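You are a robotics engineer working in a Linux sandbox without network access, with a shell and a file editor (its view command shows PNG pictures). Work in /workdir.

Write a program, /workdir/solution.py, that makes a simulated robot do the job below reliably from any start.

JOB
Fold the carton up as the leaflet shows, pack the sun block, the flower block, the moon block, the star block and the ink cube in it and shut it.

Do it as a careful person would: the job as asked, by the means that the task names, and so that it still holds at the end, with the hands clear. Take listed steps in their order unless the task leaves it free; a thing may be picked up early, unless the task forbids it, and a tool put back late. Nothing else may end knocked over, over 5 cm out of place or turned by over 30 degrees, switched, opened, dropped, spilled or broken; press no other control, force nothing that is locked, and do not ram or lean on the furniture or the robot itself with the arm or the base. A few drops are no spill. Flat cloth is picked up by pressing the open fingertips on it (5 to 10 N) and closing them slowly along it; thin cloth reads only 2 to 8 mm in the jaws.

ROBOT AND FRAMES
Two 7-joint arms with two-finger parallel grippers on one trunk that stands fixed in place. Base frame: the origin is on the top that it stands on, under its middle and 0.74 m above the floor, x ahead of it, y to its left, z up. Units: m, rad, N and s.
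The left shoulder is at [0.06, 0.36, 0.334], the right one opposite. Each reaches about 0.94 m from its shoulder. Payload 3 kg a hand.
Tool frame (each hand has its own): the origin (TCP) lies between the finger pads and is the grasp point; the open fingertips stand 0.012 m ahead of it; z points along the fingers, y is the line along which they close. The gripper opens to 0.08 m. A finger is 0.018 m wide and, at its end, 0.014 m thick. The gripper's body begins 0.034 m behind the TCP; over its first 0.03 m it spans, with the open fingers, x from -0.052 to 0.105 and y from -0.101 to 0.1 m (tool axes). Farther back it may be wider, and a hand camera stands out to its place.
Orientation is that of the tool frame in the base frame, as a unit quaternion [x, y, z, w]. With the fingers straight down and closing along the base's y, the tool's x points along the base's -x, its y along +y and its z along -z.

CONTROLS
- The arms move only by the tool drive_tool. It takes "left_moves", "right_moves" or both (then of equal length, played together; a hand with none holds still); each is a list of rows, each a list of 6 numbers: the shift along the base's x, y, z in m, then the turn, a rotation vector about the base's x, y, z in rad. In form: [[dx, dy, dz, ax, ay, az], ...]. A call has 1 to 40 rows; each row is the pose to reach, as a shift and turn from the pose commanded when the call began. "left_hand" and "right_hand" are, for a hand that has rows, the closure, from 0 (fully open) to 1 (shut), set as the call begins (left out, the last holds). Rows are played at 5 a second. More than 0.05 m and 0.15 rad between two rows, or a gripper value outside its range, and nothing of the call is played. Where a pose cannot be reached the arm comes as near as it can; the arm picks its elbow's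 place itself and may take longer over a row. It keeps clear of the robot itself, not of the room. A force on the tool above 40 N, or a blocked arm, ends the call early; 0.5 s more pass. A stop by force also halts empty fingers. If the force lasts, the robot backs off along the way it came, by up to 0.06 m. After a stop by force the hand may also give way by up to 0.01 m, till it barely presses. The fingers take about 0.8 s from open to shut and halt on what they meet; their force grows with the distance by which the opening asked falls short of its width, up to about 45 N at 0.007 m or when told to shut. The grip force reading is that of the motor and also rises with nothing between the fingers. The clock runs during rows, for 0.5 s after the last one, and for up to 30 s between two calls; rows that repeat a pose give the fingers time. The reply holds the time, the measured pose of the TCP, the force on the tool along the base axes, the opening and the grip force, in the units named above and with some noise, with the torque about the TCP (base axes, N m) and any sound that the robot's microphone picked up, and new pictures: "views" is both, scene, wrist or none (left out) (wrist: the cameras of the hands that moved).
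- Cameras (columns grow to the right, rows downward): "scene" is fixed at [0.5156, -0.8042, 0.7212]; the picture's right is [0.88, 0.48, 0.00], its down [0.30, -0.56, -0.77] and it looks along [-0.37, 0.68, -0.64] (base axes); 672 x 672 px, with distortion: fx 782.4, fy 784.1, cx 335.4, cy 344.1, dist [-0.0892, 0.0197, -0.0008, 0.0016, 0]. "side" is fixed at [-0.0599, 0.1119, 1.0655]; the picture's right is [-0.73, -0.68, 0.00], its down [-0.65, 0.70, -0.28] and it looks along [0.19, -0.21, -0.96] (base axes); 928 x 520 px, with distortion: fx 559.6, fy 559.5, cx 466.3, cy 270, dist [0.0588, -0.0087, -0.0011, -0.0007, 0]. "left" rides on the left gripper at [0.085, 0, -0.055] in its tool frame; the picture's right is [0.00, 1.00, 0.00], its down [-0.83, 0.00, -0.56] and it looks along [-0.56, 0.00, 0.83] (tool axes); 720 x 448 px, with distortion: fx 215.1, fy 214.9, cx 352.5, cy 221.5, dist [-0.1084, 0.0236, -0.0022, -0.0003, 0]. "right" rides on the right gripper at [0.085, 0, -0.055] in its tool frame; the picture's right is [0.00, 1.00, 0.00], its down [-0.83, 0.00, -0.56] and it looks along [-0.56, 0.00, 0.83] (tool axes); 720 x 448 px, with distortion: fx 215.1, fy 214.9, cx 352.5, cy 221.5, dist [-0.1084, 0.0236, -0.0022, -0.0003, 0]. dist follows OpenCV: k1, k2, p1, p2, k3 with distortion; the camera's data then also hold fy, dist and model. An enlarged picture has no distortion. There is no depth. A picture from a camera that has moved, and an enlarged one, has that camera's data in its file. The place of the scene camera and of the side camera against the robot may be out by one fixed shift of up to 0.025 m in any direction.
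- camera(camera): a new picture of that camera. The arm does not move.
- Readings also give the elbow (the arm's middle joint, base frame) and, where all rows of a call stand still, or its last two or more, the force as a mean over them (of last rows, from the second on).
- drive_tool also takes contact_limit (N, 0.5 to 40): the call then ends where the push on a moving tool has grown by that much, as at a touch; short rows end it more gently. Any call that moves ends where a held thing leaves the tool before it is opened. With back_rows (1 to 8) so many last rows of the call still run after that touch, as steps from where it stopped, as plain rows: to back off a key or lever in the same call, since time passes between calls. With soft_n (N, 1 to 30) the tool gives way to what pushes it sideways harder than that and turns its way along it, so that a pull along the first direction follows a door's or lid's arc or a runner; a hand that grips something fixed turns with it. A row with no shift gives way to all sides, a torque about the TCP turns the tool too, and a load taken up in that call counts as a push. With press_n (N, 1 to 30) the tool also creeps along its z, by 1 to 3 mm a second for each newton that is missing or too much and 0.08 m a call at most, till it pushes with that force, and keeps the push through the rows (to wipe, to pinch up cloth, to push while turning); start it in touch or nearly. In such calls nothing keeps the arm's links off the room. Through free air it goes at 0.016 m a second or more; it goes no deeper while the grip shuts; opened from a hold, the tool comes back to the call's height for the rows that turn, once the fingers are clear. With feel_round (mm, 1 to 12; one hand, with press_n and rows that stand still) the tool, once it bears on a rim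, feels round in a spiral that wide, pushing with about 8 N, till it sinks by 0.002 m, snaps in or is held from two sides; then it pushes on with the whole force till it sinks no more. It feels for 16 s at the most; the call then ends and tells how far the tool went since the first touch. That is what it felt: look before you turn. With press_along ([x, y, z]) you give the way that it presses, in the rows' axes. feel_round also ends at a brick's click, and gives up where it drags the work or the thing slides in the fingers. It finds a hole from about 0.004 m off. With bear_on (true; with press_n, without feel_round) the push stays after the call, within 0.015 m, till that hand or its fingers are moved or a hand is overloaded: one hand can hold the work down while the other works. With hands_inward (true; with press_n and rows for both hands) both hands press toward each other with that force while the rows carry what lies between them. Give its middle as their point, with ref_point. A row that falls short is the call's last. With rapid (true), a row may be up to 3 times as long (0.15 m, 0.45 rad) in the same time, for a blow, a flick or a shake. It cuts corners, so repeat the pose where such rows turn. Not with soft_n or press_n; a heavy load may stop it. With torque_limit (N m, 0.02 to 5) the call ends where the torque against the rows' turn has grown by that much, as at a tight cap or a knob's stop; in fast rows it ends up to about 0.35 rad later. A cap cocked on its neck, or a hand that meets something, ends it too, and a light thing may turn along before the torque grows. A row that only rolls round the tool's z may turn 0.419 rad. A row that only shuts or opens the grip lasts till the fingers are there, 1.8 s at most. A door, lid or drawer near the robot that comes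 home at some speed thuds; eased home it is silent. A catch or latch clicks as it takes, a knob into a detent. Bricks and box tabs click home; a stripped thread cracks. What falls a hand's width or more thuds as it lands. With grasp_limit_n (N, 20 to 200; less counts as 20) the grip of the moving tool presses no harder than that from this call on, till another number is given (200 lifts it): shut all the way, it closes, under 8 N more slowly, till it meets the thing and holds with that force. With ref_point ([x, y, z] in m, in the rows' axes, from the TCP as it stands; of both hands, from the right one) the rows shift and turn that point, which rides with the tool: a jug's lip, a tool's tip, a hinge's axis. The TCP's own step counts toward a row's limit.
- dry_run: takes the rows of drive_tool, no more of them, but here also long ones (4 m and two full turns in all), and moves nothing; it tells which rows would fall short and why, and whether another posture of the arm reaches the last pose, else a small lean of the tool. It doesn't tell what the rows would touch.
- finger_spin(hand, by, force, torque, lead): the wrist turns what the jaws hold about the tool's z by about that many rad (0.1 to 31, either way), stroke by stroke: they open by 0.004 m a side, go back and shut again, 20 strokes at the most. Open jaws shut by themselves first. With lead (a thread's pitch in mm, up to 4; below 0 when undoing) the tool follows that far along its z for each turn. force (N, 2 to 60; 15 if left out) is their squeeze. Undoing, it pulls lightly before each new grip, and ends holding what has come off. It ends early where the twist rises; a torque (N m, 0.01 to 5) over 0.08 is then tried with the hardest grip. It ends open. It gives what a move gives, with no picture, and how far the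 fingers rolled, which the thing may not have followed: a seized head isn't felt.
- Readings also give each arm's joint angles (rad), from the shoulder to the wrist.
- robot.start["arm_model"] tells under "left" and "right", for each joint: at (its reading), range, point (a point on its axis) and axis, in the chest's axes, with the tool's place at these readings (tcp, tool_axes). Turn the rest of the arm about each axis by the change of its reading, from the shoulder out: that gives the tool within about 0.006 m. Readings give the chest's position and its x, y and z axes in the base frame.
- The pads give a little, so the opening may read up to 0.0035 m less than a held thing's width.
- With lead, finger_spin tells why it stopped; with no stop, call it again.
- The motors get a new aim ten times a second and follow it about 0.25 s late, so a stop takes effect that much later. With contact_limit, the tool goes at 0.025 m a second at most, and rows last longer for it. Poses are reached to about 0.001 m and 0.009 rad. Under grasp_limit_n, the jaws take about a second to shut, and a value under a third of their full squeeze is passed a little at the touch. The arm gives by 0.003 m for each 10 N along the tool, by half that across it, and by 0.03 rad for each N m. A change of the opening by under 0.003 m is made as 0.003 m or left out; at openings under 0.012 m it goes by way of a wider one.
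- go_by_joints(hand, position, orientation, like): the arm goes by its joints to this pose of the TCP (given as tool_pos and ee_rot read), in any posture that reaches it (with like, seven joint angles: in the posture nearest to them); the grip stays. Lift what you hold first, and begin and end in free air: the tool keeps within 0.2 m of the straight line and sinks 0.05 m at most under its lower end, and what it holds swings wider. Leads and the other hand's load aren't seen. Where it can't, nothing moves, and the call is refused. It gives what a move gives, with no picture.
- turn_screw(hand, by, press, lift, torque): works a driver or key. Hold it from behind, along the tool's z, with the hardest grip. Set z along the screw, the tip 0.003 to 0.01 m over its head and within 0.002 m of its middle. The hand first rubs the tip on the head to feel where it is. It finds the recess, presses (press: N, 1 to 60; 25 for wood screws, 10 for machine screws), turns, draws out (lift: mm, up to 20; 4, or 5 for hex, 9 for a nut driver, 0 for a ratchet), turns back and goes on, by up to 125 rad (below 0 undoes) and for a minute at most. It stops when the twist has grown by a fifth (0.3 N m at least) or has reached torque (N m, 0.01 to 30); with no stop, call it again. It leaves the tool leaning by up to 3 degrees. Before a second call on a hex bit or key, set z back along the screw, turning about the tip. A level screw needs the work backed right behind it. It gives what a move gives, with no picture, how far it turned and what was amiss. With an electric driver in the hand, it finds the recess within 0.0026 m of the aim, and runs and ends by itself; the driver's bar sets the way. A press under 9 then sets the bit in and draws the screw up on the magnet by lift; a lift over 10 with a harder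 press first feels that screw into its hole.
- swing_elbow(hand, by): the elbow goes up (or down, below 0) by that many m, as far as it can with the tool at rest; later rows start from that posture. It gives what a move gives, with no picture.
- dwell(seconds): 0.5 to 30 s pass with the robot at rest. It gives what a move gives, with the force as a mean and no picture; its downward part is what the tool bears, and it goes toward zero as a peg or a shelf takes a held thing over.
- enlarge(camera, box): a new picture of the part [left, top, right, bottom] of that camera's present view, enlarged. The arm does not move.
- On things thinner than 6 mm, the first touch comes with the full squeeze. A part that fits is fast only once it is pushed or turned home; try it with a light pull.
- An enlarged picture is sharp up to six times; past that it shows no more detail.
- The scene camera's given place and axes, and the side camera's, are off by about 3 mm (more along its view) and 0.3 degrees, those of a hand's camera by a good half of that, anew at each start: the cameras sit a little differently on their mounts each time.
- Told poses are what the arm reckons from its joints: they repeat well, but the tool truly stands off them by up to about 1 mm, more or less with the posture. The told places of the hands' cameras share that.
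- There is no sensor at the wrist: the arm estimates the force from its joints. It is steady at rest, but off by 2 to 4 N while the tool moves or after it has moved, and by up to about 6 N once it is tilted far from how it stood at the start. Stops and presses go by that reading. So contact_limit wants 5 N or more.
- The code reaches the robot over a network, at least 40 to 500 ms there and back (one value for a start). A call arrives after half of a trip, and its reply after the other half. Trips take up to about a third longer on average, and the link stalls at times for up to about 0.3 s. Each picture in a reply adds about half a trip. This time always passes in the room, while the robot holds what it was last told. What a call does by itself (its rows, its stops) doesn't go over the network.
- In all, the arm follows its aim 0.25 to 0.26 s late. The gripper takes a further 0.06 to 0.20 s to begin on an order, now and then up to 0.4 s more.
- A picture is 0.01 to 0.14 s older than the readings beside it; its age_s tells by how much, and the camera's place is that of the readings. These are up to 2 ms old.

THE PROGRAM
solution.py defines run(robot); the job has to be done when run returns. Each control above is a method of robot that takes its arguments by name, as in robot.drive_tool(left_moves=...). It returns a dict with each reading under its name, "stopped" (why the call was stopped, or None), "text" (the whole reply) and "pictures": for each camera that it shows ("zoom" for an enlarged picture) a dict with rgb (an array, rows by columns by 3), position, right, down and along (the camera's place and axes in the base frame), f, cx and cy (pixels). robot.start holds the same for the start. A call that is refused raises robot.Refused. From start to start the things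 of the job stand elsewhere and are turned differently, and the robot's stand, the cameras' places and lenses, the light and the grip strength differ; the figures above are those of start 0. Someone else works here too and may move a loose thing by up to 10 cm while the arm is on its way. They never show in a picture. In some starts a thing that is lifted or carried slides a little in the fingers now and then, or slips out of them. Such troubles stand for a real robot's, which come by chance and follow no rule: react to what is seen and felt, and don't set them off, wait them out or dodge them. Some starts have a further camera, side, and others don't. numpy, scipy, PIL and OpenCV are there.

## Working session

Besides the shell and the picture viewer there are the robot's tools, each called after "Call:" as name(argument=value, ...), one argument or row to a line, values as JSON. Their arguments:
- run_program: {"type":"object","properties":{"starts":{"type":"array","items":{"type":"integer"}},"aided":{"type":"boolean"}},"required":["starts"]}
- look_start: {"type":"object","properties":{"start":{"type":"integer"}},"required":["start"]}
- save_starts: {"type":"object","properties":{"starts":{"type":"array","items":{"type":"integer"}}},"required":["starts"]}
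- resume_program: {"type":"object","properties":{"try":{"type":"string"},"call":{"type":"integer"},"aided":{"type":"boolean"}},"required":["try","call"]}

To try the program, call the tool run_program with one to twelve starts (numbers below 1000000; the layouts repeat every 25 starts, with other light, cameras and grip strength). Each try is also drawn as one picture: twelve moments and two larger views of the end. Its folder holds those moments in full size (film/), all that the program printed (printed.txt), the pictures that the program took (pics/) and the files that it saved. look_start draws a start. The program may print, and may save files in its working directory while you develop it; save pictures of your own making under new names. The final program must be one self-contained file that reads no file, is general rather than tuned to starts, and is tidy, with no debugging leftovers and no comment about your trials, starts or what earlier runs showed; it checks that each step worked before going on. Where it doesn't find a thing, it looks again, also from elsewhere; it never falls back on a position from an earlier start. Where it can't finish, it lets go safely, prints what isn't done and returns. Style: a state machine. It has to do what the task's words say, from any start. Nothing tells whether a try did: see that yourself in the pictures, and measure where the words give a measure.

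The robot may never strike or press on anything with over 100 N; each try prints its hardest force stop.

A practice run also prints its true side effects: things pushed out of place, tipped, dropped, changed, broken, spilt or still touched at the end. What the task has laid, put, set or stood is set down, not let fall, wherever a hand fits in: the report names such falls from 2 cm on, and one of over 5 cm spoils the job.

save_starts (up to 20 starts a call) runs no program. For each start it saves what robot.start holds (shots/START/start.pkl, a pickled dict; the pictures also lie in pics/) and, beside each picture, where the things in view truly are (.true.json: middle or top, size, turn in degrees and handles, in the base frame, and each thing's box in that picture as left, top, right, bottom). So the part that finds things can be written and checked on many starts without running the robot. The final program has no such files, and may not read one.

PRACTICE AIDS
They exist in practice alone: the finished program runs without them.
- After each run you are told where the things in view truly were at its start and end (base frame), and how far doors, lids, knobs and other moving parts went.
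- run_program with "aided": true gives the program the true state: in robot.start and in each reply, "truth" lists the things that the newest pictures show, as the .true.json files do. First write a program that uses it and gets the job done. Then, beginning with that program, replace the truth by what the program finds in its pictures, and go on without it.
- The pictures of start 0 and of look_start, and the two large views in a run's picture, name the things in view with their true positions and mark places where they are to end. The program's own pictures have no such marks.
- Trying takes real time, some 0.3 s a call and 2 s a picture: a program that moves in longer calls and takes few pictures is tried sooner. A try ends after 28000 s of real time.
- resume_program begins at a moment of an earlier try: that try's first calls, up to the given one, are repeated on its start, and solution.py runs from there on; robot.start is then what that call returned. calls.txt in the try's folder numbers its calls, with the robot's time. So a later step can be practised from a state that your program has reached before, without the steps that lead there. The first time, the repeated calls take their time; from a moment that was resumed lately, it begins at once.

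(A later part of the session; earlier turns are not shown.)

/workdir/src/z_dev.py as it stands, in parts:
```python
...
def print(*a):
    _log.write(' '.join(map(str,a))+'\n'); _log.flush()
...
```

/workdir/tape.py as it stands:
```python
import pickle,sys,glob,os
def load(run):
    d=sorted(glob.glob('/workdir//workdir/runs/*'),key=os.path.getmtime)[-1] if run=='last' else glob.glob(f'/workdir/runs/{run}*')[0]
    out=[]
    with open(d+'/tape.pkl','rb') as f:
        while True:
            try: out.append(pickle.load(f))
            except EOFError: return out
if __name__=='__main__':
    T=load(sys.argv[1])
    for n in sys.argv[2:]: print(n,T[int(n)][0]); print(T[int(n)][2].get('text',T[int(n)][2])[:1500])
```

```bash
cd /workdir; cat src/a_base.py
```

```text
"""Folds a mailer carton, packs five blocks in it and shuts it.

Lengths are in mm and angles in degrees. All work is planned with the lid lying
toward the right arm; where it lies the other way, the whole scene is mirrored.

Carton axes: the origin is the middle of the base, v runs toward the lid and u
along the hinges of the front and the back. "Near" is the side wall at +u, which
faces the robot, and "far" is the one at -u.
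"""
import re
from collections import Counter, namedtuple
from contextlib import suppress

import cv2
import numpy as np
from scipy.spatial.transform import Rotation

UP = np.array([0.0, 0.0, 1.0])
HANDS = ("left", "right")
ARM_BASE = {"left": np.array([60.0, 360.0]), "right": np.array([60.0, -360.0])}
TIP = 13.1          # the fingertips stand this far ahead of the TCP
FINGER = 9.5        # half the width of a finger
FINGER_END = 14.0   # thickness of a finger at its end
FULLY_OPEN = 80.0

# Joint angles from which a move keeps clear of the other arm, the mast and the joints' limits.
POSTURES = {
    "squeeze near": [1.0, 0.2, 0.4, 2.4, -0.15, 0.6, 1.55],
    "squeeze far": [0.0, -0.1, 0.6, 2.7, 0.1, 0.5, 0.5],
    "hold lid": [0.2, -0.35, 0.6, 3.0, 0.45, 0.5, -1.2],
    "hold front": [0.3, -0.3, 0.6, 3.0, 0.4, 0.5, -1.35],
    "near front ear": [1.8, -0.25, -0.5, 2.9, -0.35, 0.7, 1.35],
    "near back ear": [0.55, -0.4, 0.8, 2.9, 0.1, 0.9, 1.2],
    "near wall": [0.5, -0.2, 0.8, 2.8, 0.1, 0.7, -1.8],
    "hold wall": [0.8, 0.0, 0.0, 2.7, 1.1, 0.4, -2.0],
    "raise front": [1.2, -0.1, -0.4, 2.9, 0.6, 0.2, -1.3],
    "roll front": [1.5, 0.0, -0.4, 2.9, 0.2, 0.2, 0.9],
    "rock": [0.2, 0.5, 0.9, 2.2, -0.7, 1.3, -0.2],
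    "flap": [1.0, -0.6, -0.7, 2.9, -0.6, 0.8, 0.5],
    "pick": [0.3, 0.35, 1.1, 2.2, -0.45, 0.85, 0.05],
    "lid": [-0.3, -0.5, 1.0, 2.8, 0.6, 0.7, -1.6],
    "stop": [0.3, -0.1, 0.5, 2.7, 0.4, 0.4, -0.9],
    "tuck": [0.6, 0.1, 0.4, 2.9, 0.3, 0.0, -0.6],
}

Pose = namedtuple("Pose", "position axes")


class Trouble(Exception):
    """A step cannot go on as planned."""


# ---------------------------------------------------------------- geometry

def sin(degrees):
    return np.sin(np.radians(degrees))


def cos(degrees):
    return np.cos(np.radians(degrees))


def bearing(vector):
    return np.degrees(np.arctan2(vector[1], vector[0]))


def wrapped(degrees, period=360):
    return (degrees + period / 2) % period - period / 2


def turn(axis, degrees):
    axis = np.asarray(axis, float)
    return cv2.Rodrigues(axis / np.linalg.norm(axis) * np.radians(degrees))[0]


def down(azimuth, lean=0.0, toward=None):
    """Tool axes with the fingers down and the camera toward an azimuth; the wrist may lean toward another."""
    toward = azimuth if toward is None else toward
    upright = turn(UP, azimuth) @ np.diag([1.0, -1.0, -1.0])
    return turn([-sin(toward), cos(toward), 0], lean) @ upright


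def upright(x, y, z, azimuth):
    return Pose(np.array([x, y, z], float), down(azimuth))


def raised(pose, by):
    return Pose(pose.position + by * UP, pose.axes)


class Place(namedtuple("Place", "x y yaw")):
    """Where a thing lies on the table, and with that its own axes u, v, z."""

    @property
    def axes(self):
        return turn(UP, self.yaw)

    def point(self, local):
        return np.asarray(local, float) @ self.axes.T + [self.x, self.y, 0.0]

    def local(self, point):
        return (np.asarray(point, float) - [self.x, self.y, 0.0]) @ self.axes

    def tool(self, local, azimuth, lean=0.0, toward=None, touch=(0.0, 0.0)):
        """The pose that brings the point `touch` (tool x, y) of the fingertips to a point of the thing."""
        axes = down(self.yaw + azimuth, lean, None if toward is None else self.yaw + toward)
        return Pose(self.point(local) - axes @ [*touch, TIP], axes)

    def near(self, other, distance, angle):
        return np.hypot(self.x - other.x, self.y - other.y) < distance and abs(wrapped(self.yaw - other.yaw)) < angle


# ---------------------------------------------------------------- the robot

class Arms:
    """The robot in mm and degrees, seen in a mirror if `mirrored` is set."""

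    REST = {"left": upright(380, 300, 330, 170), "right": upright(350, -480, 330, 170)}
    PARK = upright(330, 660, 360, 228)
    CLEAR = 140.0   # above this height a hand may swing by its joints

    def __init__(self, robot):
        self.robot = robot
        self.reply = robot.start
        self.mirrored = False
        self.clicks = 0
        self.held = {}      # the width of what each hand holds
        self.aim = {hand: self.pose(hand) for hand in HANDS}
        self.cameras = {}

    def calibrate(self):
        """Finds how each hand's camera sits on its mount; the fingertips have to be in plain view."""
        for hand in HANDS:
            view, pose = View(self.robot.camera(camera=hand)["pictures"][hand]), self.pose(hand)
            self.cameras[hand] = view, pose, mount_error(view, pose, self.opening(hand))

    def mirror(self):
        self.mirrored = not self.mirrored
        self.aim = {hand: self.pose(hand) for hand in HANDS}

    def _real(self, hand):
        return HANDS[1 - HANDS.index(hand)] if self.mirrored else hand

    @property
    def _flip(self):
        return np.diag([1.0, -1.0 if self.mirrored else 1.0, 1.0])

    def _call(self, control, **arguments):
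        try:
            self.reply = control(**arguments)
        except self.robot.Refused as refusal:
            raise Trouble(str(refusal)) from refusal
        self.clicks += self.reply.get("heard", "").count("click")

    def pose(self, hand):
        name, flip = self._real(hand), self._flip
        axes = Rotation.from_quat(self.reply[name + "_ee_rot"]).as_matrix()
        return Pose(flip @ self.reply[name + "_tool_pos"] * 1000, flip @ axes @ flip)

    def opening(self, hand):
        return self.reply[self._real(hand) + "_opening"] * 1000

    def force(self, hand):
        return self._flip @ self.reply[self._real(hand) + "_wrist_force"]

    def go(self, left=None, right=None, step=30.0, hold=0, opening=None, swivel=7.5, **options):
        """Moves one hand or both in straight lines through a pose or a list of poses.

        A row is `step` long and turns by `swivel` at the most, and `hold` rows stand still at the end.
        Returns False if a contact_limit ended the move.
        """
        ways = {hand: way if isinstance(way, list) else [way]
                for hand, way in zip(HANDS, (left, right)) if way is not None}
        rows = self._rows(ways, step, swivel)
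        rows += rows[-1:] * hold
        setbacks = 0
        while rows:
            self._play(rows[:40], opening or {}, options)
            stopped, short = self.reply["stopped"], re.search(r"out of reach.*?row (\d+)", self.reply["text"])
            self.aim.update({hand: self.pose(hand) for hand in ways} if stopped or short else rows[:40][-1])
            if any(self.opening(hand) < width / 2 for hand, width in self.held.items()):
                raise Trouble("what was held slipped from the fingers")
            if stopped and "left the tool" not in stopped:
                if "contact_limit" in options:
                    return False
                raise Trouble(stopped)
            if not (stopped or short):
                rows = rows[40:]
                continue
            setbacks += 1
            if setbacks > 2:
                raise Trouble(stopped or "a pose was out of reach")
            if short:
                self.lift_elbows(*ways)
            done = max(0, int((short or re.search(r"row (\d+)", stopped + " row 1"))[1]) - 1)
            rows = self._rows({hand: [row[hand] for row in rows[done:]] for hand in ways}, step, swivel)
        return True

    def _play(self, rows, opening, options):
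        flip, call = self._flip, dict(options)
        for hand in rows[0]:
            start = self.aim[hand]
            call[self._real(hand) + "_moves"] = [
                [*(flip @ (row[hand].position - start.position) / 1000).tolist(),
                 *Rotation.from_matrix(flip @ row[hand].axes @ start.axes.T @ flip).as_rotvec().tolist()]
                for row in rows]
            if hand in opening:
                call[self._real(hand) + "_hand"] = 1 - float(opening[hand]) / FULLY_OPEN
                self.held.pop(hand, None)
        self._call(self.robot.drive_tool, **call)

    def _rows(self, ways, step, swivel):
        rows, last = [], {hand: self.aim[hand] for hand in ways}
        for index in range(max(map(len, ways.values()))):
            goal = {hand: way[min(index, len(way) - 1)] for hand, way in ways.items()}
            shift = {hand: goal[hand].position - last[hand].position for hand in ways}
            twist = {hand: Rotation.from_matrix(goal[hand].axes @ last[hand].axes.T).as_rotvec() for hand in ways}
            count = max(1, *(np.linalg.norm(shift[hand]) / step for hand in ways),
                        *(np.degrees(np.linalg.norm(twist[hand])) / swivel for hand in ways))
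            for share in np.linspace(0, 1, int(np.ceil(count - 1e-6)) + 1)[1:]:
                rows.append({hand: Pose(last[hand].position + share * shift[hand],
                                        Rotation.from_rotvec(share * twist[hand]).as_matrix() @ last[hand].axes)
                             for hand in ways})
            last = goal
        return rows

    def move(self, hand, way, opening=None, **options):
        return self.go(**{hand: way}, opening=None if opening is None else {hand: opening}, **options)

    def jaws(self, hand, opening):
        """Sets the fingers, waits for them and returns the opening that they reached."""
        self.move(hand, self.aim[hand], opening, hold=4)
        return self.opening(hand)

    def grasp(self, hand, least, most, pose=None):
        """Shuts the fingers, on the way to a pose if one is given, on something of a width between two limits."""
        self.move(hand, pose or self.aim[hand], 0, hold=5)
        if not least < self.opening(hand) < most:
            raise Trouble("the fingers missed what they were to hold")
        self.held[hand] = self.opening(hand)

    def swing(self, hand, pose, posture=None):
        """Goes to a pose in free air by the joints, with the elbow straight up unless a posture is named."""
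        side = 1 if hand == "right" else -1
        heading = bearing(pose.position[:2] - ARM_BASE[hand])
        roll = wrapped(side * (heading - bearing(pose.axes[:, 0]) + 180) + 45) - 45
        like = POSTURES[posture] if posture else np.radians([side * heading, 0, 0, 145, 0, 40, roll]).tolist()
        flip = self._flip
        self._call(self.robot.go_by_joints, hand=self._real(hand), position=(flip @ pose.position / 1000).tolist(),
                   orientation=Rotation.from_matrix(flip @ pose.axes @ flip).as_quat().tolist(), like=like)
        if self.reply["stopped"]:
            self.aim[hand] = self.pose(hand)
            raise Trouble(self.reply["stopped"])
        self.aim[hand] = pose

    def rise(self, hand, height=CLEAR):
        lack = height - self.aim[hand].position[2]
        if lack > 5:
            self.move(hand, raised(self.aim[hand], lack), step=40)

    def arrive(self, hand, pose, opening=None, posture=None):
        """Comes down to a pose from above."""
        self.rise(hand)
        self.swing(hand, raised(pose, max(0.0, self.CLEAR - pose.position[2])), posture)
        self.move(hand, pose, opening, hold=2)

    def rest(self, *hands):
        for hand in hands:
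            if np.linalg.norm(self.aim[hand].position - self.REST[hand].position) > 5:
                self.rise(hand)
                self.swing(hand, self.REST[hand])

    def park_left(self):
        """Swings the left arm far aside, which leaves the whole table to the right one."""
        if self.aim["left"] is not self.PARK:
            self.rest("left")
            self.swing("left", self.PARK)

    def lift_elbows(self, *hands):
        for hand in hands:
            self._call(self.robot.swing_elbow, hand=self._real(hand), by=0.15)

    def wait(self, seconds):
        self._call(self.robot.dwell, seconds=seconds)

    def back_off(self):
        """Sets down a block that is still held, lets go of everything and takes the hands up and away."""
        loaded = [hand for hand in self.held if self.opening(hand) > 15]
        self.held.clear()
        for hand in loaded:
            with suppress(Trouble):
                self.move(hand, raised(self.aim[hand], TIP + 8 - self.aim[hand].position[2]), step=5, contact_limit=8)
        busy = [hand for hand in HANDS if self.aim[hand].position[2] < 300]
        for hand in busy:
            with suppress(Trouble):
                self.jaws(hand, min(FULLY_OPEN, self.opening(hand) + 20))
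                pose = self.aim[hand]
                self.move(hand, Pose(pose.position - 45 * pose.axes[:, 2], pose.axes), step=12)
        for hand in 2 * busy[::-1]:
            with suppress(Trouble):
                self.rest(hand)

    def picture(self, hand, points=None):
        """A picture of a hand's camera, enlarged on some points if they are given."""
        name, now = self._real(hand), self.pose(hand)
        first, then, shift = self.cameras[name]
        if points is None:
            return View(self.robot.camera(camera=name)["pictures"][name], self._flip, shift)
        height, width = first.rgb.shape[:2]
        pixels = first.project((points - now.position) @ now.axes @ self._flip @ then.axes.T + then.position)
        low, high = np.clip([pixels.min(0), pixels.max(0)], 0, [width, height])
        half = np.array([width, height]) / 2 * max(0.2, *((high - low) / [width, height]))
        middle = np.clip((low + high) / 2, half, [width, height] - half)
        box = np.r_[middle - half, middle + half].round().astype(int).tolist()
        return View(self.robot.enlarge(camera=name, box=box)["pictures"]["zoom"], self._flip, shift)
```

```bash
cd /workdir; cat src/c2_eyes.py; cat src/c_model.py
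```

```text
class Eyes:
    """Brings a camera over a thing and finds it; where that fails, it looks again from elsewhere and more widely."""

    DETOURS = {50: (30, -60, 20), 100: (40, 20, 70)}

    def __init__(self, arms, carton):
        self.arms = arms
        self.carton = carton

    def _stand(self, hand, pose, posture=None):
        aim = self.arms.aim[hand]
        if np.linalg.norm(aim.position - pose.position) > 15 or np.trace(aim.axes.T @ pose.axes) < 2.99:
            self.arms.rise(hand)
            self.arms.swing(hand, pose, posture)

    def _viewpoints(self, hand, pose, posture=None):
        """Stops at a viewpoint and then at others near it; yields how much farther to search from each."""
        self._stand(hand, pose, posture)
        yield 0
        for wider, detour in self.DETOURS.items():
            self.arms.move(hand, Pose(pose.position + detour, pose.axes))
            yield wider

    def survey(self):
        """Finds the flat blank, mirrors the scene if its lid lies toward the left arm, and returns how far the table reaches."""
        arms, carton = self.arms, self.carton
        arms.go(**{hand: [Pose(np.array([x, pose.position[1], 400]), pose.axes) for x in (pose.position[0], 470)]
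                   for hand, pose in arms.aim.items()})
        arms.calibrate()
        arms.swing("right", upright(350, -480, 400, 170))
        marks = carton.marks(500 * UP, carton.angle)
        for wider in self._viewpoints("left", Pose(np.array([250.0, 0, 400]), down(180, 20, 0))):
            found, ends = [], []
            for side in (-1, 1):
                area = block_of(Place(190, side * 190, 0), (-230 - wider, 230 + wider), (-320 - wider, 320 + wider), (0,))
                plan = Plan(arms.picture("left", area), area)
                place = plan.search(marks, Place(190, side * 130, 0), (150 + wider, 160 + wider), 180, 7.0)
                found.append((plan.quality(marks, place), place))
                ends.append(table_end(plan))
            quality, carton.place = max(found)
            if quality > 0.15:
                break
        if cos(carton.place.yaw) > 0:
            arms.swing("left", upright(350, 480, 400, 170))
            arms.mirror()
            carton.place = Place(carton.place.x, -carton.place.y, 180 - carton.place.yaw)
        return max(ends)

    def leaflet(self):
        """Where the leaflet's foot is, or None if it does not stand ahead of the robot."""
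        self.arms.rest("right")
        for wider in self._viewpoints("left", upright(440, -130, 420, 180)):
            area = block_of(Place(440, -130, 0), (-220 - wider, 300), (-480 - wider, 480 + wider), (0,))
            plan = Plan(self.arms.picture("left"), area, contrast=4)
            place = plan.search(LEAFLET_MARKS, Place(380, -130, 0), (130 + wider, 200 + wider), 25, 6.0)
            if plan.quality(LEAFLET_MARKS, place) > 0.35:
                return place
        return None

    def tray(self):
        """Where the tray is, and the blocks on it."""
        self.arms.rest("left")
        for wider in self._viewpoints("right", upright(200, 130, 200, 270)):
            area = block_of(Place(180, 160, 0), (-230 - wider, 230 + wider), (-130 - wider, 130 + wider), (0,))
            view = self.arms.picture("right", area)
            plan = Plan(view, area, contrast=4)
            place = plan.search(TRAY_MARKS, Place(180, 160, 0), 90 + wider, 25)
            if plan.quality(TRAY_MARKS, place) > 0.36:
                return place, find_blocks(Plan(view, area, BLOCK_TOP))
        raise Trouble("the tray is not to be seen")

    def _fit(self, view, area, hinges, reach):
        """Fits the carton to a view, and leaves it as it was if the fit is poor."""
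        carton = self.carton
        place, angle = carton.place, dict(carton.angle)
        if carton.find(Plan(view, area), hinges, reach) > 0.19:
            return True
        carton.place, carton.angle = place, angle
        return False

    def look(self, hinges=(), hand="left"):
        """Finds the carton and the angles of the named folds."""
        carton = self.carton
        for _ in range(3):
            guess = carton.place
            span = (-80 if carton.latched else -180, 80 if carton.angle["lid"] > 75 else 300)
            if hand == "left":
                self.arms.rest("right")
                x, y, _ = guess.point((0, np.mean(span), 0))
                pose = Pose(np.array([np.clip(x + 25, 240, 330), max(y, -150), 260]), down(180, 20, 0))
            else:
                pose = guess.tool((-15, 50, 260), 0)
            for wider in self._viewpoints(hand, pose):
                area = block_of(guess, (-155 - wider, 155 + wider), (span[0] - wider, span[1] + wider), (0, 50))
                if self._fit(self.arms.picture(hand, area), area, hinges, 60 + wider):
                    break
            else:
                raise Trouble("the carton is not to be seen")
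            if carton.place.near(guess, 30, 10):
                return

    def packed(self):
        """Finds the open box, and returns the blocks in it by name, placed in its own axes."""
        if np.linalg.norm(self.carton.place.local(self.arms.aim["right"].position)[:2]) > 150:
            self.look((), "right")
        guess = self.carton.place
        area = block_of(guess, (-110, 110), (-100, 100), (0, 50))
        self.arms.go(right=guess.tool((0, 45, 170), 90))
        view = self.arms.picture("right", area)
        if not (self._fit(view, area, (), 20) and self.carton.place.near(guess, 15, 6)):
            self.look((), "right")
            raise Trouble("the box has moved")
        box = self.carton.place
        inside = {name: Place(*box.local([block.x, block.y, 0])[:2], block.yaw - box.yaw)
                  for name, block in find_blocks(Plan(view, area, BLOCK_TOP)).items()}
        return {name: block for name, block in inside.items() if abs(block.x) < SIDE_HINGE and abs(block.y) < BACK_HINGE}

    def block(self, name):
        """Finds a block and leaves the open right hand over it; the place that it returns is turned as the hand is."""
        arms = self.arms
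        for wider in self._viewpoints("right", upright(200, 170, 200, 270), "pick"):
            area = block_of(Place(190, 200, 0), (-210 - wider, 210 + wider), (-110 - 2 * wider, 110 + wider), (0, 25))
            blocks = find_blocks(Plan(arms.picture("right", area), area, BLOCK_TOP))
            if name in blocks:
                break
        else:
            raise Trouble(f"the {name} is not to be seen")
        box = self.carton.place
        wall = [Place(*box.point((u, BLOCK / 2 - FRONT_HINGE, 0))[:2], box.yaw) for u in range(-70, 71, 20)]
        block = turned_for_grip(blocks.pop(name), [*blocks.values(), *wall])
        arms.go(right=block.tool((0, 0, 70), 0, pick_lean(block, box)), opening={"right": 48})
        area = block_of(block, (-50, 50), (-50, 50), (0, 25))
        close = find_blocks(Plan(arms.picture("right", area), area, BLOCK_TOP)).get(name)
        if close is None:
            raise Trouble(f"the {name} has moved")
        return close._replace(yaw=block.yaw + wrapped(close.yaw - block.yaw, 90))


# ---------------------------------------------------------------- the things

CARD = 3.0
SIDE_HINGE, FRONT_HINGE, BACK_HINGE, WING_HINGE = 81.8, 72.4, 71.5, 78.0
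WALL, FRONT_LENGTH, LID, WING = 48.5, 103.6, 133.5, 40.0
NEAR, FAR = 1, -1
FRONT, BACK = -1, 1
SIDE_NAME = {NEAR: "near side", FAR: "far side"}
TRAY = (310.0, 75.0, 10.0)
LEAFLET_WIDTH, LEAFLET_SLOPE, LEAFLET_LEAN = 420.0, 306.0, 30.0
SHUT_FINGERS = np.array([[x * width, y * depth, TIP - height] for x in (1, -1) for y in (1, -1) for height, width, depth in
                         ((0.5, 9.3, 13), (16, 9.5, 14), (21, 10, 18), (26, 10.3, 22), (31, 10.7, 25.5))])

SIDES = ("near side", "far side")
WINGS = ("near wing", "far wing")
EARS = {FRONT: {FAR: "far front ear", NEAR: "near front ear"}, BACK: {FAR: "far back ear", NEAR: "near back ear"}}
RIM = {"front wall": 89, "wall top": 86, "inner wall": 94, "near side": 89, "far side": 89,
       "near front ear": 90, "far front ear": 90}    # the folds that are fast once the tabs have clicked

Panel = namedtuple("Panel", "parent outward outline")   # the outline begins on the panel's hinge


def panels():
    """The panels of the flat blank, each after the one that it hangs on."""
    def across(parent, start, end, first, last=None):
        last = last or first
        return Panel(parent, (0, np.sign(end - start)), [(-first, start), (first, start), (last, end), (-last, end)])

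    lid = BACK_HINGE + 48.9
    found = {"base": across(None, -FRONT_HINGE, BACK_HINGE, SIDE_HINGE),
             "front wall": across("base", -FRONT_HINGE, -120.9, 83),
             "wall top": across("front wall", -120.9, -127.7, 78.5),
             "inner wall": across("wall top", -127.7, -FRONT_HINGE - FRONT_LENGTH, 77),
             "back wall": across("base", BACK_HINGE, lid, 81.7),
             "lid": across("back wall", lid, lid + LID, WING_HINGE),
             "flap": across("lid", lid + LID, 294, 72, 62)}
    for side, word in ((NEAR, "near"), (FAR, "far")):
        found[f"{word} side"] = Panel("base", (side, 0), [
            (side * u, v) for u, v in ((SIDE_HINGE, -68.5), (SIDE_HINGE, 68.5), (SIDE_HINGE + WALL, 68.5), (SIDE_HINGE + WALL, -68.5))])
        for end, name, tip in ((-1, "front", 128), (1, "back", 125)):
            found[f"{word} {name} ear"] = Panel(f"{word} side", (0, end), [
                (side * u, end * v) for u, v in ((84.7, 68.5), (128.7, 68.5), (128.7, tip - 20), (118.7, tip), (84.7, tip))])
        found[f"{word} wing"] = Panel("lid", (side, 0), [
            (side * (WING_HINGE + height), lid + v) for v, height in
            ((7, 0), (8, 6), (13, 15), (23, 24), (38, 33), (52, WING), (110, WING), (126, 0))])
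    return found


class Carton:
    """The carton's place, the angle of each of its folds, and the edges that a camera sees of it."""

    PANELS = panels()
    HINGES = list(PANELS)[1:]
    ORIGIN = np.array([-140, -190])     # of the map of the flat blank

    def __init__(self):
        self.place = None
        self.angle = dict.fromkeys(self.HINGES, 0.0)
        self.latched = False
        self.map = np.full((2 * 500, 2 * 280), -1, np.int16)
        rims = []
        for index, panel in enumerate(self.PANELS.values()):
            corners = np.array(panel.outline, np.float32)
            cv2.fillPoly(self.map, [np.round(2 * (corners - self.ORIGIN)).astype(np.int32)], index)
            corners = np.c_[corners, np.zeros(len(corners))][::int(np.sign(cv2.contourArea(corners, True)))]
            rims.append(marks_along([*corners, corners[0]], index, 4))
        self.points, self.along, owner = map(np.concatenate, zip(*rims))
        self.owner = owner[:, 0]
        self.outward = np.cross(self.along, UP)
        self.beyond = self._panel_at(self.points + self.outward)
        self.opposite = self._panel_at(self.points + 4 * self.outward)
        self.gap = (self.beyond < 0) & (self.opposite >= 0)

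    def _panel_at(self, points):
        column, row = np.moveaxis(np.clip(2 * (points[..., :2] - self.ORIGIN) + 0.5, 0, [559, 999]).astype(int), -1, 0)
        return self.map[row, column]

    def _frames(self, angle):
        """The axes and origins that take each panel from the flat blank to where it is folded."""
        frames = {None: (np.eye(3), UP * CARD / 2)}
        for name, panel in self.PANELS.items():
            axes, origin = frames[panel.parent]
            fold = turn((panel.outward[1], -panel.outward[0], 0), angle.get(name, 0.0))
            pivot = np.array([*panel.outline[0], 0])
            frames[name] = axes @ fold, origin + axes @ (pivot - fold @ pivot)
        return map(np.array, zip(*list(frames.values())[1:]))

    def marks(self, eye, angle, only=None):
        """The edges (of some panels only) seen from a point in the carton's axes, if the folds stand at these angles."""
        axes, origins = self._frames(angle)
        points, along, outward = (np.einsum("nij,nj->ni", axes[self.owner], part) for part in (self.points, self.along, self.outward))
        points += origins[self.owner]
        faces = axes[self.owner, :, 2]
        sight = (eye - points) / np.linalg.norm(eye - points, axis=1, keepdims=True)
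        facing = (faces * sight).sum(1)
        inner, free = np.sign(facing), self.beyond < 0
        bend = np.arccos(np.clip((faces * axes[self.beyond, :, 2]).sum(1), -1, 1)) * ~free
        crease = ~free & (bend < 0.7) & (facing > 0)
        gap = self.gap & ((faces * axes[self.opposite, :, 2]).sum(1) > 0.95)
        cut = np.clip(1.6 * (outward * sight).sum(1) - 0.3, 0, 1) * (free & ~gap)
        fluted = np.abs(self.along[:, 1]) > 0.3

        level = np.clip(3 * faces[:, 2] - 1.5, 0, 1)
        flutes = cut * fluted
        step = level * ((free & ~gap) - flutes - 0.3 * crease)
        edge = np.minimum(3 * np.abs(facing), 1) * np.where(free, (1 - level + gap) * (0.8 - 0.8 * flutes), 0.3 * np.minimum(bend, 1))
        weights = np.c_[step, np.maximum(edge, 0.7 * (cut - flutes)), 1.5 * flutes]
        outset = -2.2 * crease - inner * CARD / 2 * np.tan(np.minimum(bend, 1.8) / 2)
        points += outset[:, None] * outward + (CARD / 2 * inner * (flutes < 0.4))[:, None] * faces

        # A mark is hidden where the line of sight to it passes through another panel.
        near = (points + sight - origins[:, None]) @ axes
        far = (eye - origins[:, None]) @ axes
        share = near[..., 2:] / (near[..., 2:] - far[..., 2:])
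        others = np.where(np.arange(len(axes))[:, None] == self.owner, -2, np.arange(len(axes))[:, None])
        hidden = (self._panel_at(near + share * (far - near)) == others) & (share[..., 0] > 0) & (share[..., 0] < 1)
        shown = ~hidden.any(0) & (np.abs(weights).sum(1) > 0.05)
        shown &= np.array([only is None or name in only for name in self.PANELS])[self.owner]
        return Marks(points[shown], along[shown], weights[shown])

    def find(self, plan, hinges=(), reach=110, swing=20):
        """Fits the place and the named folds to a plan, and returns the quality of the fit.

        The fine place rests on the firm panels alone, since the others spring back by unknown angles.
        """
        def marks(only=None, **changed):
            return self.marks(self.place.local(plan.eye), self.angle | changed, only)

        def score(name, angle):
            return plan.score(marks(**{name: angle}), self.place) - 0.02 * abs(angle - expected[name])

        expected, firm = dict(self.angle), ["base"]
        for name in self.HINGES:
            if name in RIM and self.latched or self.PANELS[name].parent in firm and abs(expected[name]) < 5 and name not in hinges:
                firm.append(name)
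        self.place = plan.search(marks(), self.place, reach, swing)
        self.place = plan.search(marks(firm), self.place, 6, 2, 2.0)
        if "lid" in hinges:
            self.angle = max((self.angle | {"back wall": back, "lid": lid} for back in range(29, 90, 4) for lid in range(0, 97, 4)),
                             key=lambda angle: plan.score(marks(**angle), self.place))
        for name in sorted(hinges, key=self.HINGES.index):
            step = 1.0 if name in ("back wall", "lid") else 2.5
            best = max(np.arange(0, 125, step), key=lambda angle: score(name, angle))
            self.angle[name] = climbed(lambda values: score(name, values[0]), [best], np.array([[step / 2]]), 1)[0]
        return plan.quality(marks(), self.place)

    def latch(self):
        self.latched = True
        self.angle.update(RIM)

    def flap_crease(self):
        back, lid = self.angle["back wall"], self.angle["back wall"] + self.angle["lid"]
        return np.array([0, BACK_HINGE + WALL * cos(back) + LID * cos(lid), 1.5 + WALL * sin(back) + LID * sin(lid)])


def block_of(place, u, v, z):
    """The corners of a cuboid of a thing, given by the ranges of its three axes."""
    return place.point([[a, b, c] for a in u for b in v for c in z])


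def outline(length, width, height, weights, spacing=5.0):
    return marks_along([(u * length / 2, v * width / 2, height) for u, v in ((1, 1), (-1, 1), (-1, -1), (1, -1), (1, 1))], weights, spacing)


def table_end(plan):
    """The x at which one sharp step in brightness runs right across a plan; infinite if the table goes on."""
    step = np.abs(np.median((plan.light[:, :-6] - plan.light[:, 6:]) * plan.seen[:, 3:-3], axis=0))
    step[:int(200 - plan.corner[0])] = 0
    return plan.corner[0] + step.argmax() + 3 if step.max() > 0.8 else np.inf


TRAY_MARKS = outline(*TRAY, (1, 0, 0))
LEAFLET_MARKS = marks_along([(up * sin(LEAFLET_LEAN), side * LEAFLET_WIDTH / 2, up * cos(LEAFLET_LEAN))
                             for up, side in ((200, 1), (0, 1), (0, -1), (200, -1))], (1, 0.3, 0))


BLOCKS = ("sun block", "flower block", "moon block", "star block", "ink cube")
BLOCK, BLOCK_TOP = 30.0, 23.5


def icon(name, yaw):
    """The picture on top of a block, 1 where it is printed, with a pixel to the mm."""
    size = 41 if name == "ink cube" else 29
    y, x = (np.mgrid[:3 * size, :3 * size] + 0.5) / 3 - size / 2
    radius, angle = np.hypot(x, y), np.degrees(np.arctan2(y, x)) - yaw

    def folded(count):
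        part = wrapped(angle, 360 / count)
        return radius * cos(part), np.abs(radius * sin(part))

    along, across = folded({"sun block": 10, "moon block": 1, "ink cube": 4}.get(name, 5))
    printed = {"sun block": (radius < 5.5) | (np.abs(along - 9.4) < 2.2) & (across < 0.9),
               "flower block": (np.hypot(along - 6.7, across) < 4.3) & (radius > 3.3) | (radius < 2.2),
               "moon block": (radius < 11) & (np.hypot(along - 5.2, across) > 9.3),
               "star block": across < (11.7 - along) * 0.35,
               "ink cube": along < 15.5}[name]
    return blurred(cv2.resize(printed.astype(np.float32), (size, size), interpolation=cv2.INTER_AREA), 0.7)


def find_blocks(plan):
    """The blocks that stand upright in a plan, by name."""
    matches = []
    red = cv2.morphologyEx(plan.colour[..., 0] - plan.colour[..., 1] - plan.yellow, cv2.MORPH_CLOSE, disc(11))
    for name, period in zip(BLOCKS, (36, 72, 360, 72, 90)):
        image = red if name == "ink cube" else -plan.light - plan.yellow
        window = disc(len(icon(name, 0))).astype(np.float32)
        window /= window.sum()
        spread = np.sqrt(np.maximum(cv2.filter2D(image ** 2, -1, window) - cv2.filter2D(image, -1, window) ** 2, 0.18 ** 2))
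        match = np.zeros_like(image)
        for yaw in np.arange(0, period, 9):
            pattern = icon(name, yaw) - (icon(name, yaw) * window).sum()
            match = np.maximum(match, cv2.filter2D(image, -1, pattern * window) / np.sqrt((pattern ** 2 * window).sum()) / spread)
        _, best, _, spot = cv2.minMaxLoc(match * plan.seen)
        matches.append((best, name, Place(*(spot + plan.corner), 0)))
    found = {}
    for best, name, spot in sorted(matches, reverse=True):
        if best > 0.8 and not any(spot.near(other, 20, 181) for other in found.values()):
            rim = outline(BLOCK, BLOCK, plan.height, (0.7 if name == "ink cube" else -0.3, 1, 0), 3)
            found[name] = plan.search(rim, spot, 1, 45, 1.0)
    return found


def room_to_grip(place, others):
    """The least gap between other blocks and a block with open fingers at its two sides."""
    gaps = [100.0]
    for other in others:
        u, v, _ = np.abs(place.local([other.x, other.y, 0]))
        half = BLOCK / 2 * (abs(sin(other.yaw - place.yaw)) + abs(cos(other.yaw - place.yaw)))
        gaps.append(max(u - BLOCK / 2, v - 38) - half)
    return min(gaps)


def pick_lean(block, box):
    """The wrist leans toward its camera, unless that would bring the camera down on the box."""
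    return 12 if box.local([block.x, block.y, 0])[1] < -215 else 0


def turned_for_grip(block, others):
    """The block's place with the one of its four yaws that suits the right hand best.

    Far from the robot the fingers rather close across the tray, which keeps the hand's body off what stands behind it.
    """
    best = 270 if block.x < 210 else 180
    turns = [block._replace(yaw=azimuth + wrapped(block.yaw - azimuth, 90)) for azimuth in (180, 270)]
    return max(turns, key=lambda place: min(room_to_grip(place, others), 2) - abs(place.yaw - best) / 45)
```

```bash
cd /workdir; ls; ls tries | tail -15; cat lg; cat mk; cat tm.py
```

```text
__pycache__
bak
chk.py
dev
fk
jq
lg
lv
lw
mk
mont.py
mx
my
mz.py
parts.py
pics
r1.py
rect.py
runs
shots
sm
solution.py
src
start0
sub.py
tape.py
tm.py
top.py
truths.py
v
#!/bin/bash
# lg RUN [all] : states, truths and troubles of a run
f=$(ls -d /workdir/runs/$1*|tail -1); echo $f
if grep -q '=== live' $f/log.txt; then sed -n '/=== live/,$p' $f/log.txt; else cat $f/log.txt; fi | if [ -n "$2" ]; then sed -n "/^#$2 /,/^#$3 /p"; else awk '/^#/{n=$1; if($0~/STOP|REFUSED|reach|heard/)print; next} /^STATE/{if($2!=s)print n,$0; s=$2; next} {print n,$0}'; fi | grep -v "^#[0-9]*  *[~^]*$\|^#[0-9]*     " | cut -c1-220
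#!/bin/bash
# mk [run call] : practice build
cd /workdir
if [ -n "$1" ]; then R="('$(ls -d /workdir/runs/$1*)/tape.pkl',$2)"; else R=None; fi
(cat src/a_base.py src/b_view.py src/c_model.py src/c2_eyes.py src/d_steps.py src/e_job.py; echo "_RESUME=$R"; cat src/z_dev.py) > solution.py
python3 -m py_compile solution.py && echo ok $R
"tm.py RUN COLS W call,call,... [camera]: montage of a tape's pictures -> v/m.png"
import sys,cv2,numpy as np
from tape import load
def montage(ims,cols,W,path='/workdir/v/m.png'):
    H=max(int(W*i.shape[0]/i.shape[1]) for _,i in ims); out=np.zeros((H*((len(ims)+cols-1)//cols),W*cols,3),'u1')
    for k,(t,im) in enumerate(ims):
        im=cv2.resize(im,(W,int(W*im.shape[0]/im.shape[1])),interpolation=cv2.INTER_AREA); cv2.putText(im,str(t),(4,16),0,0.5,(255,255,0),1)
        out[k//cols*H:k//cols*H+im.shape[0],k%cols*W:k%cols*W+W]=im
    cv2.imwrite(path,out[...,::-1])
if __name__=='__main__':
    T=load(sys.argv[1]); ims=[]
    for n in sys.argv[4].split(','):
        P=T[int(n)][2]['pictures']; c=P[sys.argv[5]] if len(sys.argv)>5 else list(P.values())[0]; ims.append((n,cv2.imdecode(np.frombuffer(c['rgb'],'u1'),1))); print(n,ims[-1][1].shape,round(c['f']),end='; ')
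    montage(ims,int(sys.argv[2]),int(sys.argv[3]))ls: cannot access 'tries': No such file or directory
```

```bash
cd /workdir; ls runs | tail -14; d=$(ls -d runs/104*302*); echo $d; ls $d $d/film; grep -n "STOP" $d/log.txt | head; ./lg 104_start302 | tail -60 | head -45
```

```text
102_start257
103_start257
104_start241
104_start254
104_start302
104_start303
104_start305
104_start306
104_start308
104_start309
104_start310
104_start324
104_start326
104_start349
runs/104_start302
runs/104_start302:
calls.txt
film
film.png
log.txt
pics
printed.txt
solution.py
tape.pkl

runs/104_start302/film:
00_0s.png
01_41s.png
02_81s.png
03_125s.png
04_188s.png
05_265s.png
06_388s.png
07_546s.png
08_762s.png
09_898s.png
10_1053s.png
11_1205s.png
63:#48 drive r=352,-56,18 F=-1,-0,2 op=80 STOP stopped in row 9 (right hand): the force on the tool changed by as much as was asked; the commanded pose now lies on the
213:#180 drive l=252,-55,36 F=0,0,0 op=28 STOP stopped in row 3 (left hand): the held thing left the tool; the commanded pose is now the measured one
218:#185 drive l=252,-53,17 F=-0,0,0 op=25 STOP stopped in row 13 (left hand): the force on the tool passed its limit at 40 N (the readings are from after the stop); th
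226:#193 drive l=253,-46,19 F=-0,1,1 op=9 STOP stopped in row 14 (left hand): the force on the tool changed by as much as was asked; the commanded pose now lies on the
260:#222 drive l=119,-146,12 F=1,1,-1 op=16 r=386,-144,13 F=0,-0,2 op=16 STOP stopped in row 7 (right hand): the force on the tool passed its limit at 40 N (the readings are from after the stop); th
385:#323 drive r=308,-46,70 F=-1,-2,4 op=29 STOP stopped in row 25 (right hand): the force on the tool passed its limit at 40 N (the readings are from after the stop); t
387:#324 drive r=308,-45,70 F=-1,-2,3 op=29 STOP stopped in row 2 (right hand): the force on the tool changed by as much as was asked; the commanded pose now lies on the
#287   see [279.2 -51.  195. ] q=0.66 fw=89 wt=86 iw=94 bw=29 f=65 ns=89 nfe=90 nbe=89 nw=92 fs=89 ffe=90 fbe=84 fw=96 | err [-0.8 -1.   0. ] 
#287   packed
#291    sun block [ 71.4 210.9 272.3] err [-1.6 -0.1  2.3]
#299 swing r=298,-11,75 F=-0,-1,2 op=38 right hand out of reach, approached as far as the arm can: row 1
#301   see [279.5 -50.8 195.1] q=0.65 fw=89 wt=86 iw=94 bw=29 f=65 ns=89 nfe=90 nbe=89 nw=92 fs=89 ffe=90 fbe=84 fw=96 | err [-0.5 -0.8  0.1] 
#301   packed sun [ -26.  -35. -180.]
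#305    flower block [132.4 210.6 272.6] err [-1.6 -0.4  2.6]
#313 swing r=244,-26,75 F=-2,-0,1 op=38 right hand out of reach, approached as far as the arm can: row 1
#315   see [279.2 -51.  195.1] q=0.62 fw=89 wt=86 iw=94 bw=29 f=65 ns=89 nfe=90 nbe=89 nw=92 fs=89 ffe=90 fbe=84 fw=96 | err [-0.8 -1.   0.1] 
#315   packed sun [ -26.  -35. -180.] flow[  29.  -36. -180.]
#319    moon block [255.5 212.  182.2] err [0.5 0.  2.2]
#323 drive r=308,-46,70 F=-1,-2,4 op=29 STOP stopped in row 25 (right hand): the force on the tool passed its limit at 40 N (the readings are from after the stop); t
#323 Trouble while trying to pack the blocks: stopped in row 25 (right hand): the force on the tool passed its limit at 40 N (the readings are from after the stop); the commanded pose is now the measured one
#324 drive r=308,-45,70 F=-1,-2,3 op=29 STOP stopped in row 2 (right hand): the force on the tool changed by as much as was asked; the commanded pose now lies on the
#330   see [ 302.  -115.8  191.1] q=0.47 fw=89 wt=86 iw=94 bw=29 f=65 ns=89 nfe=90 nbe=89 nw=92 fs=89 ffe=90 fbe=84 fw=96 | err [0.  0.2 0.1] wt:95 iw:84 bw:24
#332   see [ 302.2 -116.2  190.4] q=0.44 fw=89 wt=86 iw=94 bw=29 f=65 ns=89 nfe=90 nbe=89 nw=92 fs=89 ffe=90 fbe=84 fw=96 | err [ 0.2 -0.2 -0.6] wt:95 iw:84 bw:24
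#334   see [ 300.8 -117.8  190.7] q=0.59 fw=89 wt=86 iw=94 bw=29 f=65 ns=89 nfe=90 nbe=89 nw=92 fs=89 ffe=90 fbe=84 fw=96 | err [-1.2 -1.8 -0.3] wt:95 iw:84 bw:24
#334   packed flow[  29.  -37. -180.] sun [ -25.  -37. -179.]
#340 Trouble while trying to pack the blocks: the moon block is not to be seen
#345   see [ 302.2 -115.   191.3] q=0.45 fw=89 wt=86 iw=94 bw=29 f=65 ns=89 nfe=90 nbe=89 nw=92 fs=89 ffe=90 fbe=84 fw=96 | err [0.2 1.  0.3] wt:95 iw:84 bw:24
#347   see [ 300.8 -118.2  190.7] q=0.58 fw=89 wt=86 iw=94 bw=29 f=65 ns=89 nfe=90 nbe=89 nw=92 fs=89 ffe=90 fbe=84 fw=96 | err [-1.2 -2.2 -0.3] wt:95 iw:84 bw:24
#347   packed flow[  29.  -37. -179.] sun [ -25.  -37. -179.]
#353 Trouble while trying to pack the blocks: the moon block is not to be seen
#358   see [ 302.5 -116.5  190.6] q=0.46 fw=89 wt=86 iw=94 bw=29 f=65 ns=89 nfe=90 nbe=89 nw=92 fs=89 ffe=90 fbe=84 fw=96 | err [ 0.5 -0.5 -0.4] wt:95 iw:84 bw:24
#360   see [ 300.5 -117.8  190.7] q=0.58 fw=89 wt=86 iw=94 bw=29 f=65 ns=89 nfe=90 nbe=89 nw=92 fs=89 ffe=90 fbe=84 fw=96 | err [-1.5 -1.8 -0.3] wt:95 iw:84 bw:24
#360   packed flow[  29.  -37. -180.] sun [ -25.  -37. -179.]
#366 Trouble while trying to pack the blocks: the moon block is not to be seen
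#371   see [ 302.2 -116.   190.7] q=0.47 fw=89 wt=86 iw=94 bw=29 f=65 ns=89 nfe=90 nbe=89 nw=92 fs=89 ffe=90 fbe=84 fw=96 | err [ 0.2  0.  -0.3] wt:95 iw:84 bw:24
#373   see [ 300.8 -118.2  190.7] q=0.59 fw=89 wt=86 iw=94 bw=29 f=65 ns=89 nfe=90 nbe=89 nw=92 fs=89 ffe=90 fbe=84 fw=96 | err [-1.2 -2.2 -0.3] wt:95 iw:84 bw:24
#373   packed flow[  29.  -37. -179.] sun [ -25.  -38. -179.]
#379 Trouble while trying to pack the blocks: the moon block is not to be seen
#384   see [ 302.2 -115.2  190.9] q=0.46 fw=89 wt=86 iw=94 bw=29 f=65 ns=89 nfe=90 nbe=89 nw=92 fs=89 ffe=90 fbe=84 fw=96 | err [ 0.2  0.8 -0.1] wt:95 iw:84 bw:24
#386   see [ 301.  -118.2  190.7] q=0.58 fw=89 wt=86 iw=94 bw=29 f=65 ns=89 nfe=90 nbe=89 nw=92 fs=89 ffe=90 fbe=84 fw=96 | err [-1.  -2.2 -0.3] wt:95 iw:84 bw:24
#386   packed flow[  29.  -37. -179.] sun [ -25.  -37. -179.]
#392 Trouble while trying to pack the blocks: the moon block is not to be seen
#397   see [ 302.8 -116.   190.7] q=0.46 fw=89 wt=86 iw=94 bw=29 f=65 ns=89 nfe=90 nbe=89 nw=92 fs=89 ffe=90 fbe=84 fw=96 | err [ 0.8  0.  -0.3] wt:95 iw:84 bw:24
#399   see [ 300.8 -118.   190.7] q=0.58 fw=89 wt=86 iw=94 bw=29 f=65 ns=89 nfe=90 nbe=89 nw=92 fs=89 ffe=90 fbe=84 fw=96 | err [-1.2 -2.  -0.3] wt:95 iw:84 bw:24
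#399   packed flow[  29.  -37. -179.] sun [ -25.  -37. -180.]
#405 Trouble while trying to pack the blocks: the moon block is not to be seen
#410   see [ 302.2 -115.2  191. ] q=0.48 fw=89 wt=86 iw=94 bw=29 f=65 ns=89 nfe=90 nbe=89 nw=92 fs=89 ffe=90 fbe=84 fw=96 | err [ 0.2  0.8 -0. ] wt:95 iw:84 bw:24
#412   see [ 300.5 -118.   190.6] q=0.58 fw=89 wt=86 iw=94 bw=29 f=65 ns=89 nfe=90 nbe=89 nw=92 fs=89 ffe=90 fbe=84 fw=96 | err [-1.5 -2.  -0.4] wt:95 iw:84 bw:24
#412   packed flow[  29.  -37. -179.] sun [ -25.  -37. -179.]
#418 Trouble while trying to pack the blocks: the moon block is not to be seen
#423   see [ 302.2 -115.8  191.1] q=0.46 fw=89 wt=86 iw=94 bw=29 f=65 ns=89 nfe=90 nbe=89 nw=92 fs=89 ffe=90 fbe=84 fw=96 | err [0.2 0.2 0.1] wt:95 iw:84 bw:24
#425   see [ 300.5 -118.   190.6] q=0.58 fw=89 wt=86 iw=94 bw=29 f=65 ns=89 nfe=90 nbe=89 nw=92 fs=89 ffe=90 fbe=84 fw=96 | err [-1.5 -2.  -0.4] wt:95 iw:84 bw:24
```

```bash
cd /workdir; ./lg 104_start302 313 330; cat runs/104_start302/printed.txt | head -30; python3 - <<'E'
from tape import load
import numpy as np
T=load('104_start302')
for n in (322,323,324):
    print(n,T[n][2]['text'][:900])
print(np.round(np.array(T[323][1]['right_moves'])*[1000,1000,1000,57.3,57.3,57.3]))
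E
```

```text
/workdir/runs/104_start302
#313 swing r=244,-26,75 F=-2,-0,1 op=38 right hand out of reach, approached as far as the arm can: row 1
STATE pack
#314 drive r=291,-94,182 F=-2,2,1 op=38
#315 enlar
  see [279.2 -51.  195.1] q=0.62 fw=89 wt=86 iw=94 bw=29 f=65 ns=89 nfe=90 nbe=89 nw=92 fs=89 ffe=90 fbe=84 fw=96 | err [-0.8 -1.   0.1] 
  packed sun [ -26.  -35. -180.] flow[  29.  -36. -180.]
#316 go_by r=200,170,200 F=0,-1,-0 op=38
#317 enlar
#318 drive r=252,212,83 F=-2,1,0 op=48
#319 enlar
   moon block [255.5 212.  182.2] err [0.5 0.  2.2]
#320 drive r=253,212,49 F=-1,-1,2 op=48
#321 drive r=253,212,25 F=-1,-1,2 op=48
#322 drive r=252,212,25 F=-1,-1,2 op=29
#323 drive r=308,-46,70 F=-1,-2,4 op=29 STOP stopped in row 25 (right hand): the force on the tool passed its limit at 40 N (the readings are from after the stop); t
Trouble while trying to pack the blocks: stopped in row 25 (right hand): the force on the tool passed its limit at 40 N (the readings are from after the stop); the commanded pose is now the measured one
#324 drive r=308,-45,70 F=-1,-2,3 op=29 STOP stopped in row 2 (right hand): the force on the tool changed by as much as was asked; the commanded pose now lies on the
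#325 drive r=308,-45,70 F=-0,-1,1 op=49
#326 drive r=310,-55,114 F=-1,-1,1 op=49
#327 drive r=309,-55,139 F=1,1,1 op=49
#328 go_by r=350,-480,330 F=1,-1,-1 op=49
STATE pack
#329 go_by r=307,-95,273 F=2,-0,0 op=49
#330 enlar
322 t: 891.8
left_tool_pos: [0.33, 0.6603, 0.3599]
left_ee_rot: [-0.405, 0.914, -0.001, -0.001]
left_wrist_force: [0.4, 1.4, -1.9]
left_mean force: [0.49, 1.32, -1.85]
left_ft_torque: [-0.07, 0.09, 0.08]
left_opening: 0.0161
left_grasp_force: 0.1
left_joint angles: [-0.862, -0.463, 0.021, 2.468, 0.012, 1.138, -0.014]
left_elbow: [0.0181, 0.3079, 0.6539]
right_tool_pos: [0.2525, 0.2121, 0.0248]
right_ee_rot: [-0.018, 0.995, 0.002, 0.102]
right_wrist_force: [-0.8, -1.0, 1.8]
right_mean force: [-0.83, -1.02, 1.8]
right_ft_torque: [-0.01, -0.08, 0.2]
right_opening: 0.0294
right_grasp_force: 29.9
right_joint angles: [0.922, 0.705, 0.333, 1.967, -0.82, 0.56, 1.852]
right_elbow: [0.1979, -0.133, 0.524]
right joints allow a turn about the tool's z of: [1.047, -5.585]
chest position: [0.0002, -0.0, 0.3341]
chest axes: [[1.0, 0.0, 0.0], [0.0, 1.0, 0.0], [0.0, 0.0, 1.0]]
stops so far: 2, the hardest at
323 t: 898.0
left_tool_pos: [0.3301, 0.6601, 0.3599]
left_ee_rot: [-0.406, 0.914, -0.001, -0.001]
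left_wrist_force: [1.1, 1.0, -1.0]
left_ft_torque: [0.06, 0.21, 0.02]
left_opening: 0.0161
left_grasp_force: 0.0
left_joint angles: [-0.862, -0.463, 0.021, 2.468, 0.012, 1.138, -0.014]
left_elbow: [0.0181, 0.3079, 0.6539]
right_tool_pos: [0.3081, -0.0458, 0.0705]
right_ee_rot: [0.788, -0.606, -0.084, -0.068]
right_wrist_force: [-0.8, -2.1, 4.1]
right_ft_torque: [0.0, -0.13, -0.02]
right_opening: 0.0294
right_grasp_force: 30.5
right_joint angles: [-0.326, 0.443, 0.92, 2.698, -0.969, 0.173, -0.342]
right_elbow: [0.252, -0.3561, 0.5982]
right joints allow a turn about the tool's z of: [3.84, -3.491]
chest position: [0.0002, -0.0, 0.3341]
chest axes: [[1.0, 0.0, 0.0], [0.0, 1.0, 0.0], [0.0, 0.0, 1.0]]
stops so far: 3, the hardest at 40 N
stopped in row 25 (right hand): the force on the tool passed i
324 t: 899.3
left_tool_pos: [0.3302, 0.6599, 0.3599]
left_ee_rot: [-0.405, 0.914, -0.001, 0.0]
left_wrist_force: [1.3, 1.3, -1.0]
left_ft_torque: [0.05, 0.22, 0.05]
left_opening: 0.0161
left_grasp_force: 0.0
left_joint angles: [-0.862, -0.463, 0.021, 2.468, 0.012, 1.138, -0.014]
left_elbow: [0.0181, 0.3079, 0.6539]
right_tool_pos: [0.308, -0.0454, 0.0705]
right_ee_rot: [0.789, -0.605, -0.084, -0.068]
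right_wrist_force: [-0.7, -2.1, 2.6]
right_ft_torque: [0.0, -0.01, 0.0]
right_opening: 0.0294
right_grasp_force: 30.1
right_joint angles: [-0.325, 0.443, 0.92, 2.698, -0.967, 0.171, -0.342]
right_elbow: [0.252, -0.355, 0.5982]
right joints allow a turn about the tool's z of: [3.84, -3.491]
chest position: [0.0002, -0.0, 0.3341]
chest axes: [[1.0, 0.0, 0.0], [0.0, 1.0, 0.0], [0.0, 0.0, 1.0]]
stops so far: 3, the hardest at 40 N
stopped in row 2 (right hand): the force on the tool changed by as mu
[[   0.    0.   13.   -0.    0.    0.]
 [   0.    0.   26.   -0.    0.   -0.]
 [   2.  -10.   26.   -0.   -0.    7.]
 [   3.  -21.   26.   -0.   -0.   15.]
 [   5.  -31.   26.   -0.   -0.   22.]
 [   7.  -42.   26.    0.   -0.   29.]
 [   9.  -52.   26.   -0.   -0.   37.]
 [  10.  -63.   26.    0.   -0.   44.]
 [  12.  -73.   26.    0.   -0.   51.]
 [  14.  -84.   26.   -0.   -0.   59.]
 [  15.  -94.   26.   -0.   -0.   66.]
 [  17. -104.   26.   -0.   -0.   73.]
 [  19. -115.   26.   -0.   -0.   81.]
 [  21. -125.   26.    0.   -0.   88.]
 [  22. -136.   26.    0.   -0.   96.]
 [  24. -146.   26.    0.   -0.  103.]
 [  26. -152.   42.    0.   -0.  103.]
 [  27. -158.   58.    0.   -0.  103.]
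 [  33. -178.   58.    0.   -0.  103.]
 [  38. -198.   58.    0.   -0.  103.]
 [  43. -218.   58.    0.   -0.  103.]
 [  49. -238.   58.    0.   -0.  103.]
 [  54. -258.   58.    0.   -0.  103.]
 [  54. -258.   42.    0.   -0.  103.]
 [  54. -258.   26.    0.   -0.  103.]]
```

```bash
cd /workdir; python3 tm.py 104_start302 2 600 315,317,319,334
```

```text
315 (450, 720, 3) 537; 317 (450, 720, 3) 327; 319 (450, 720, 3) 672; 334 (450, 720, 3) 539; 
```

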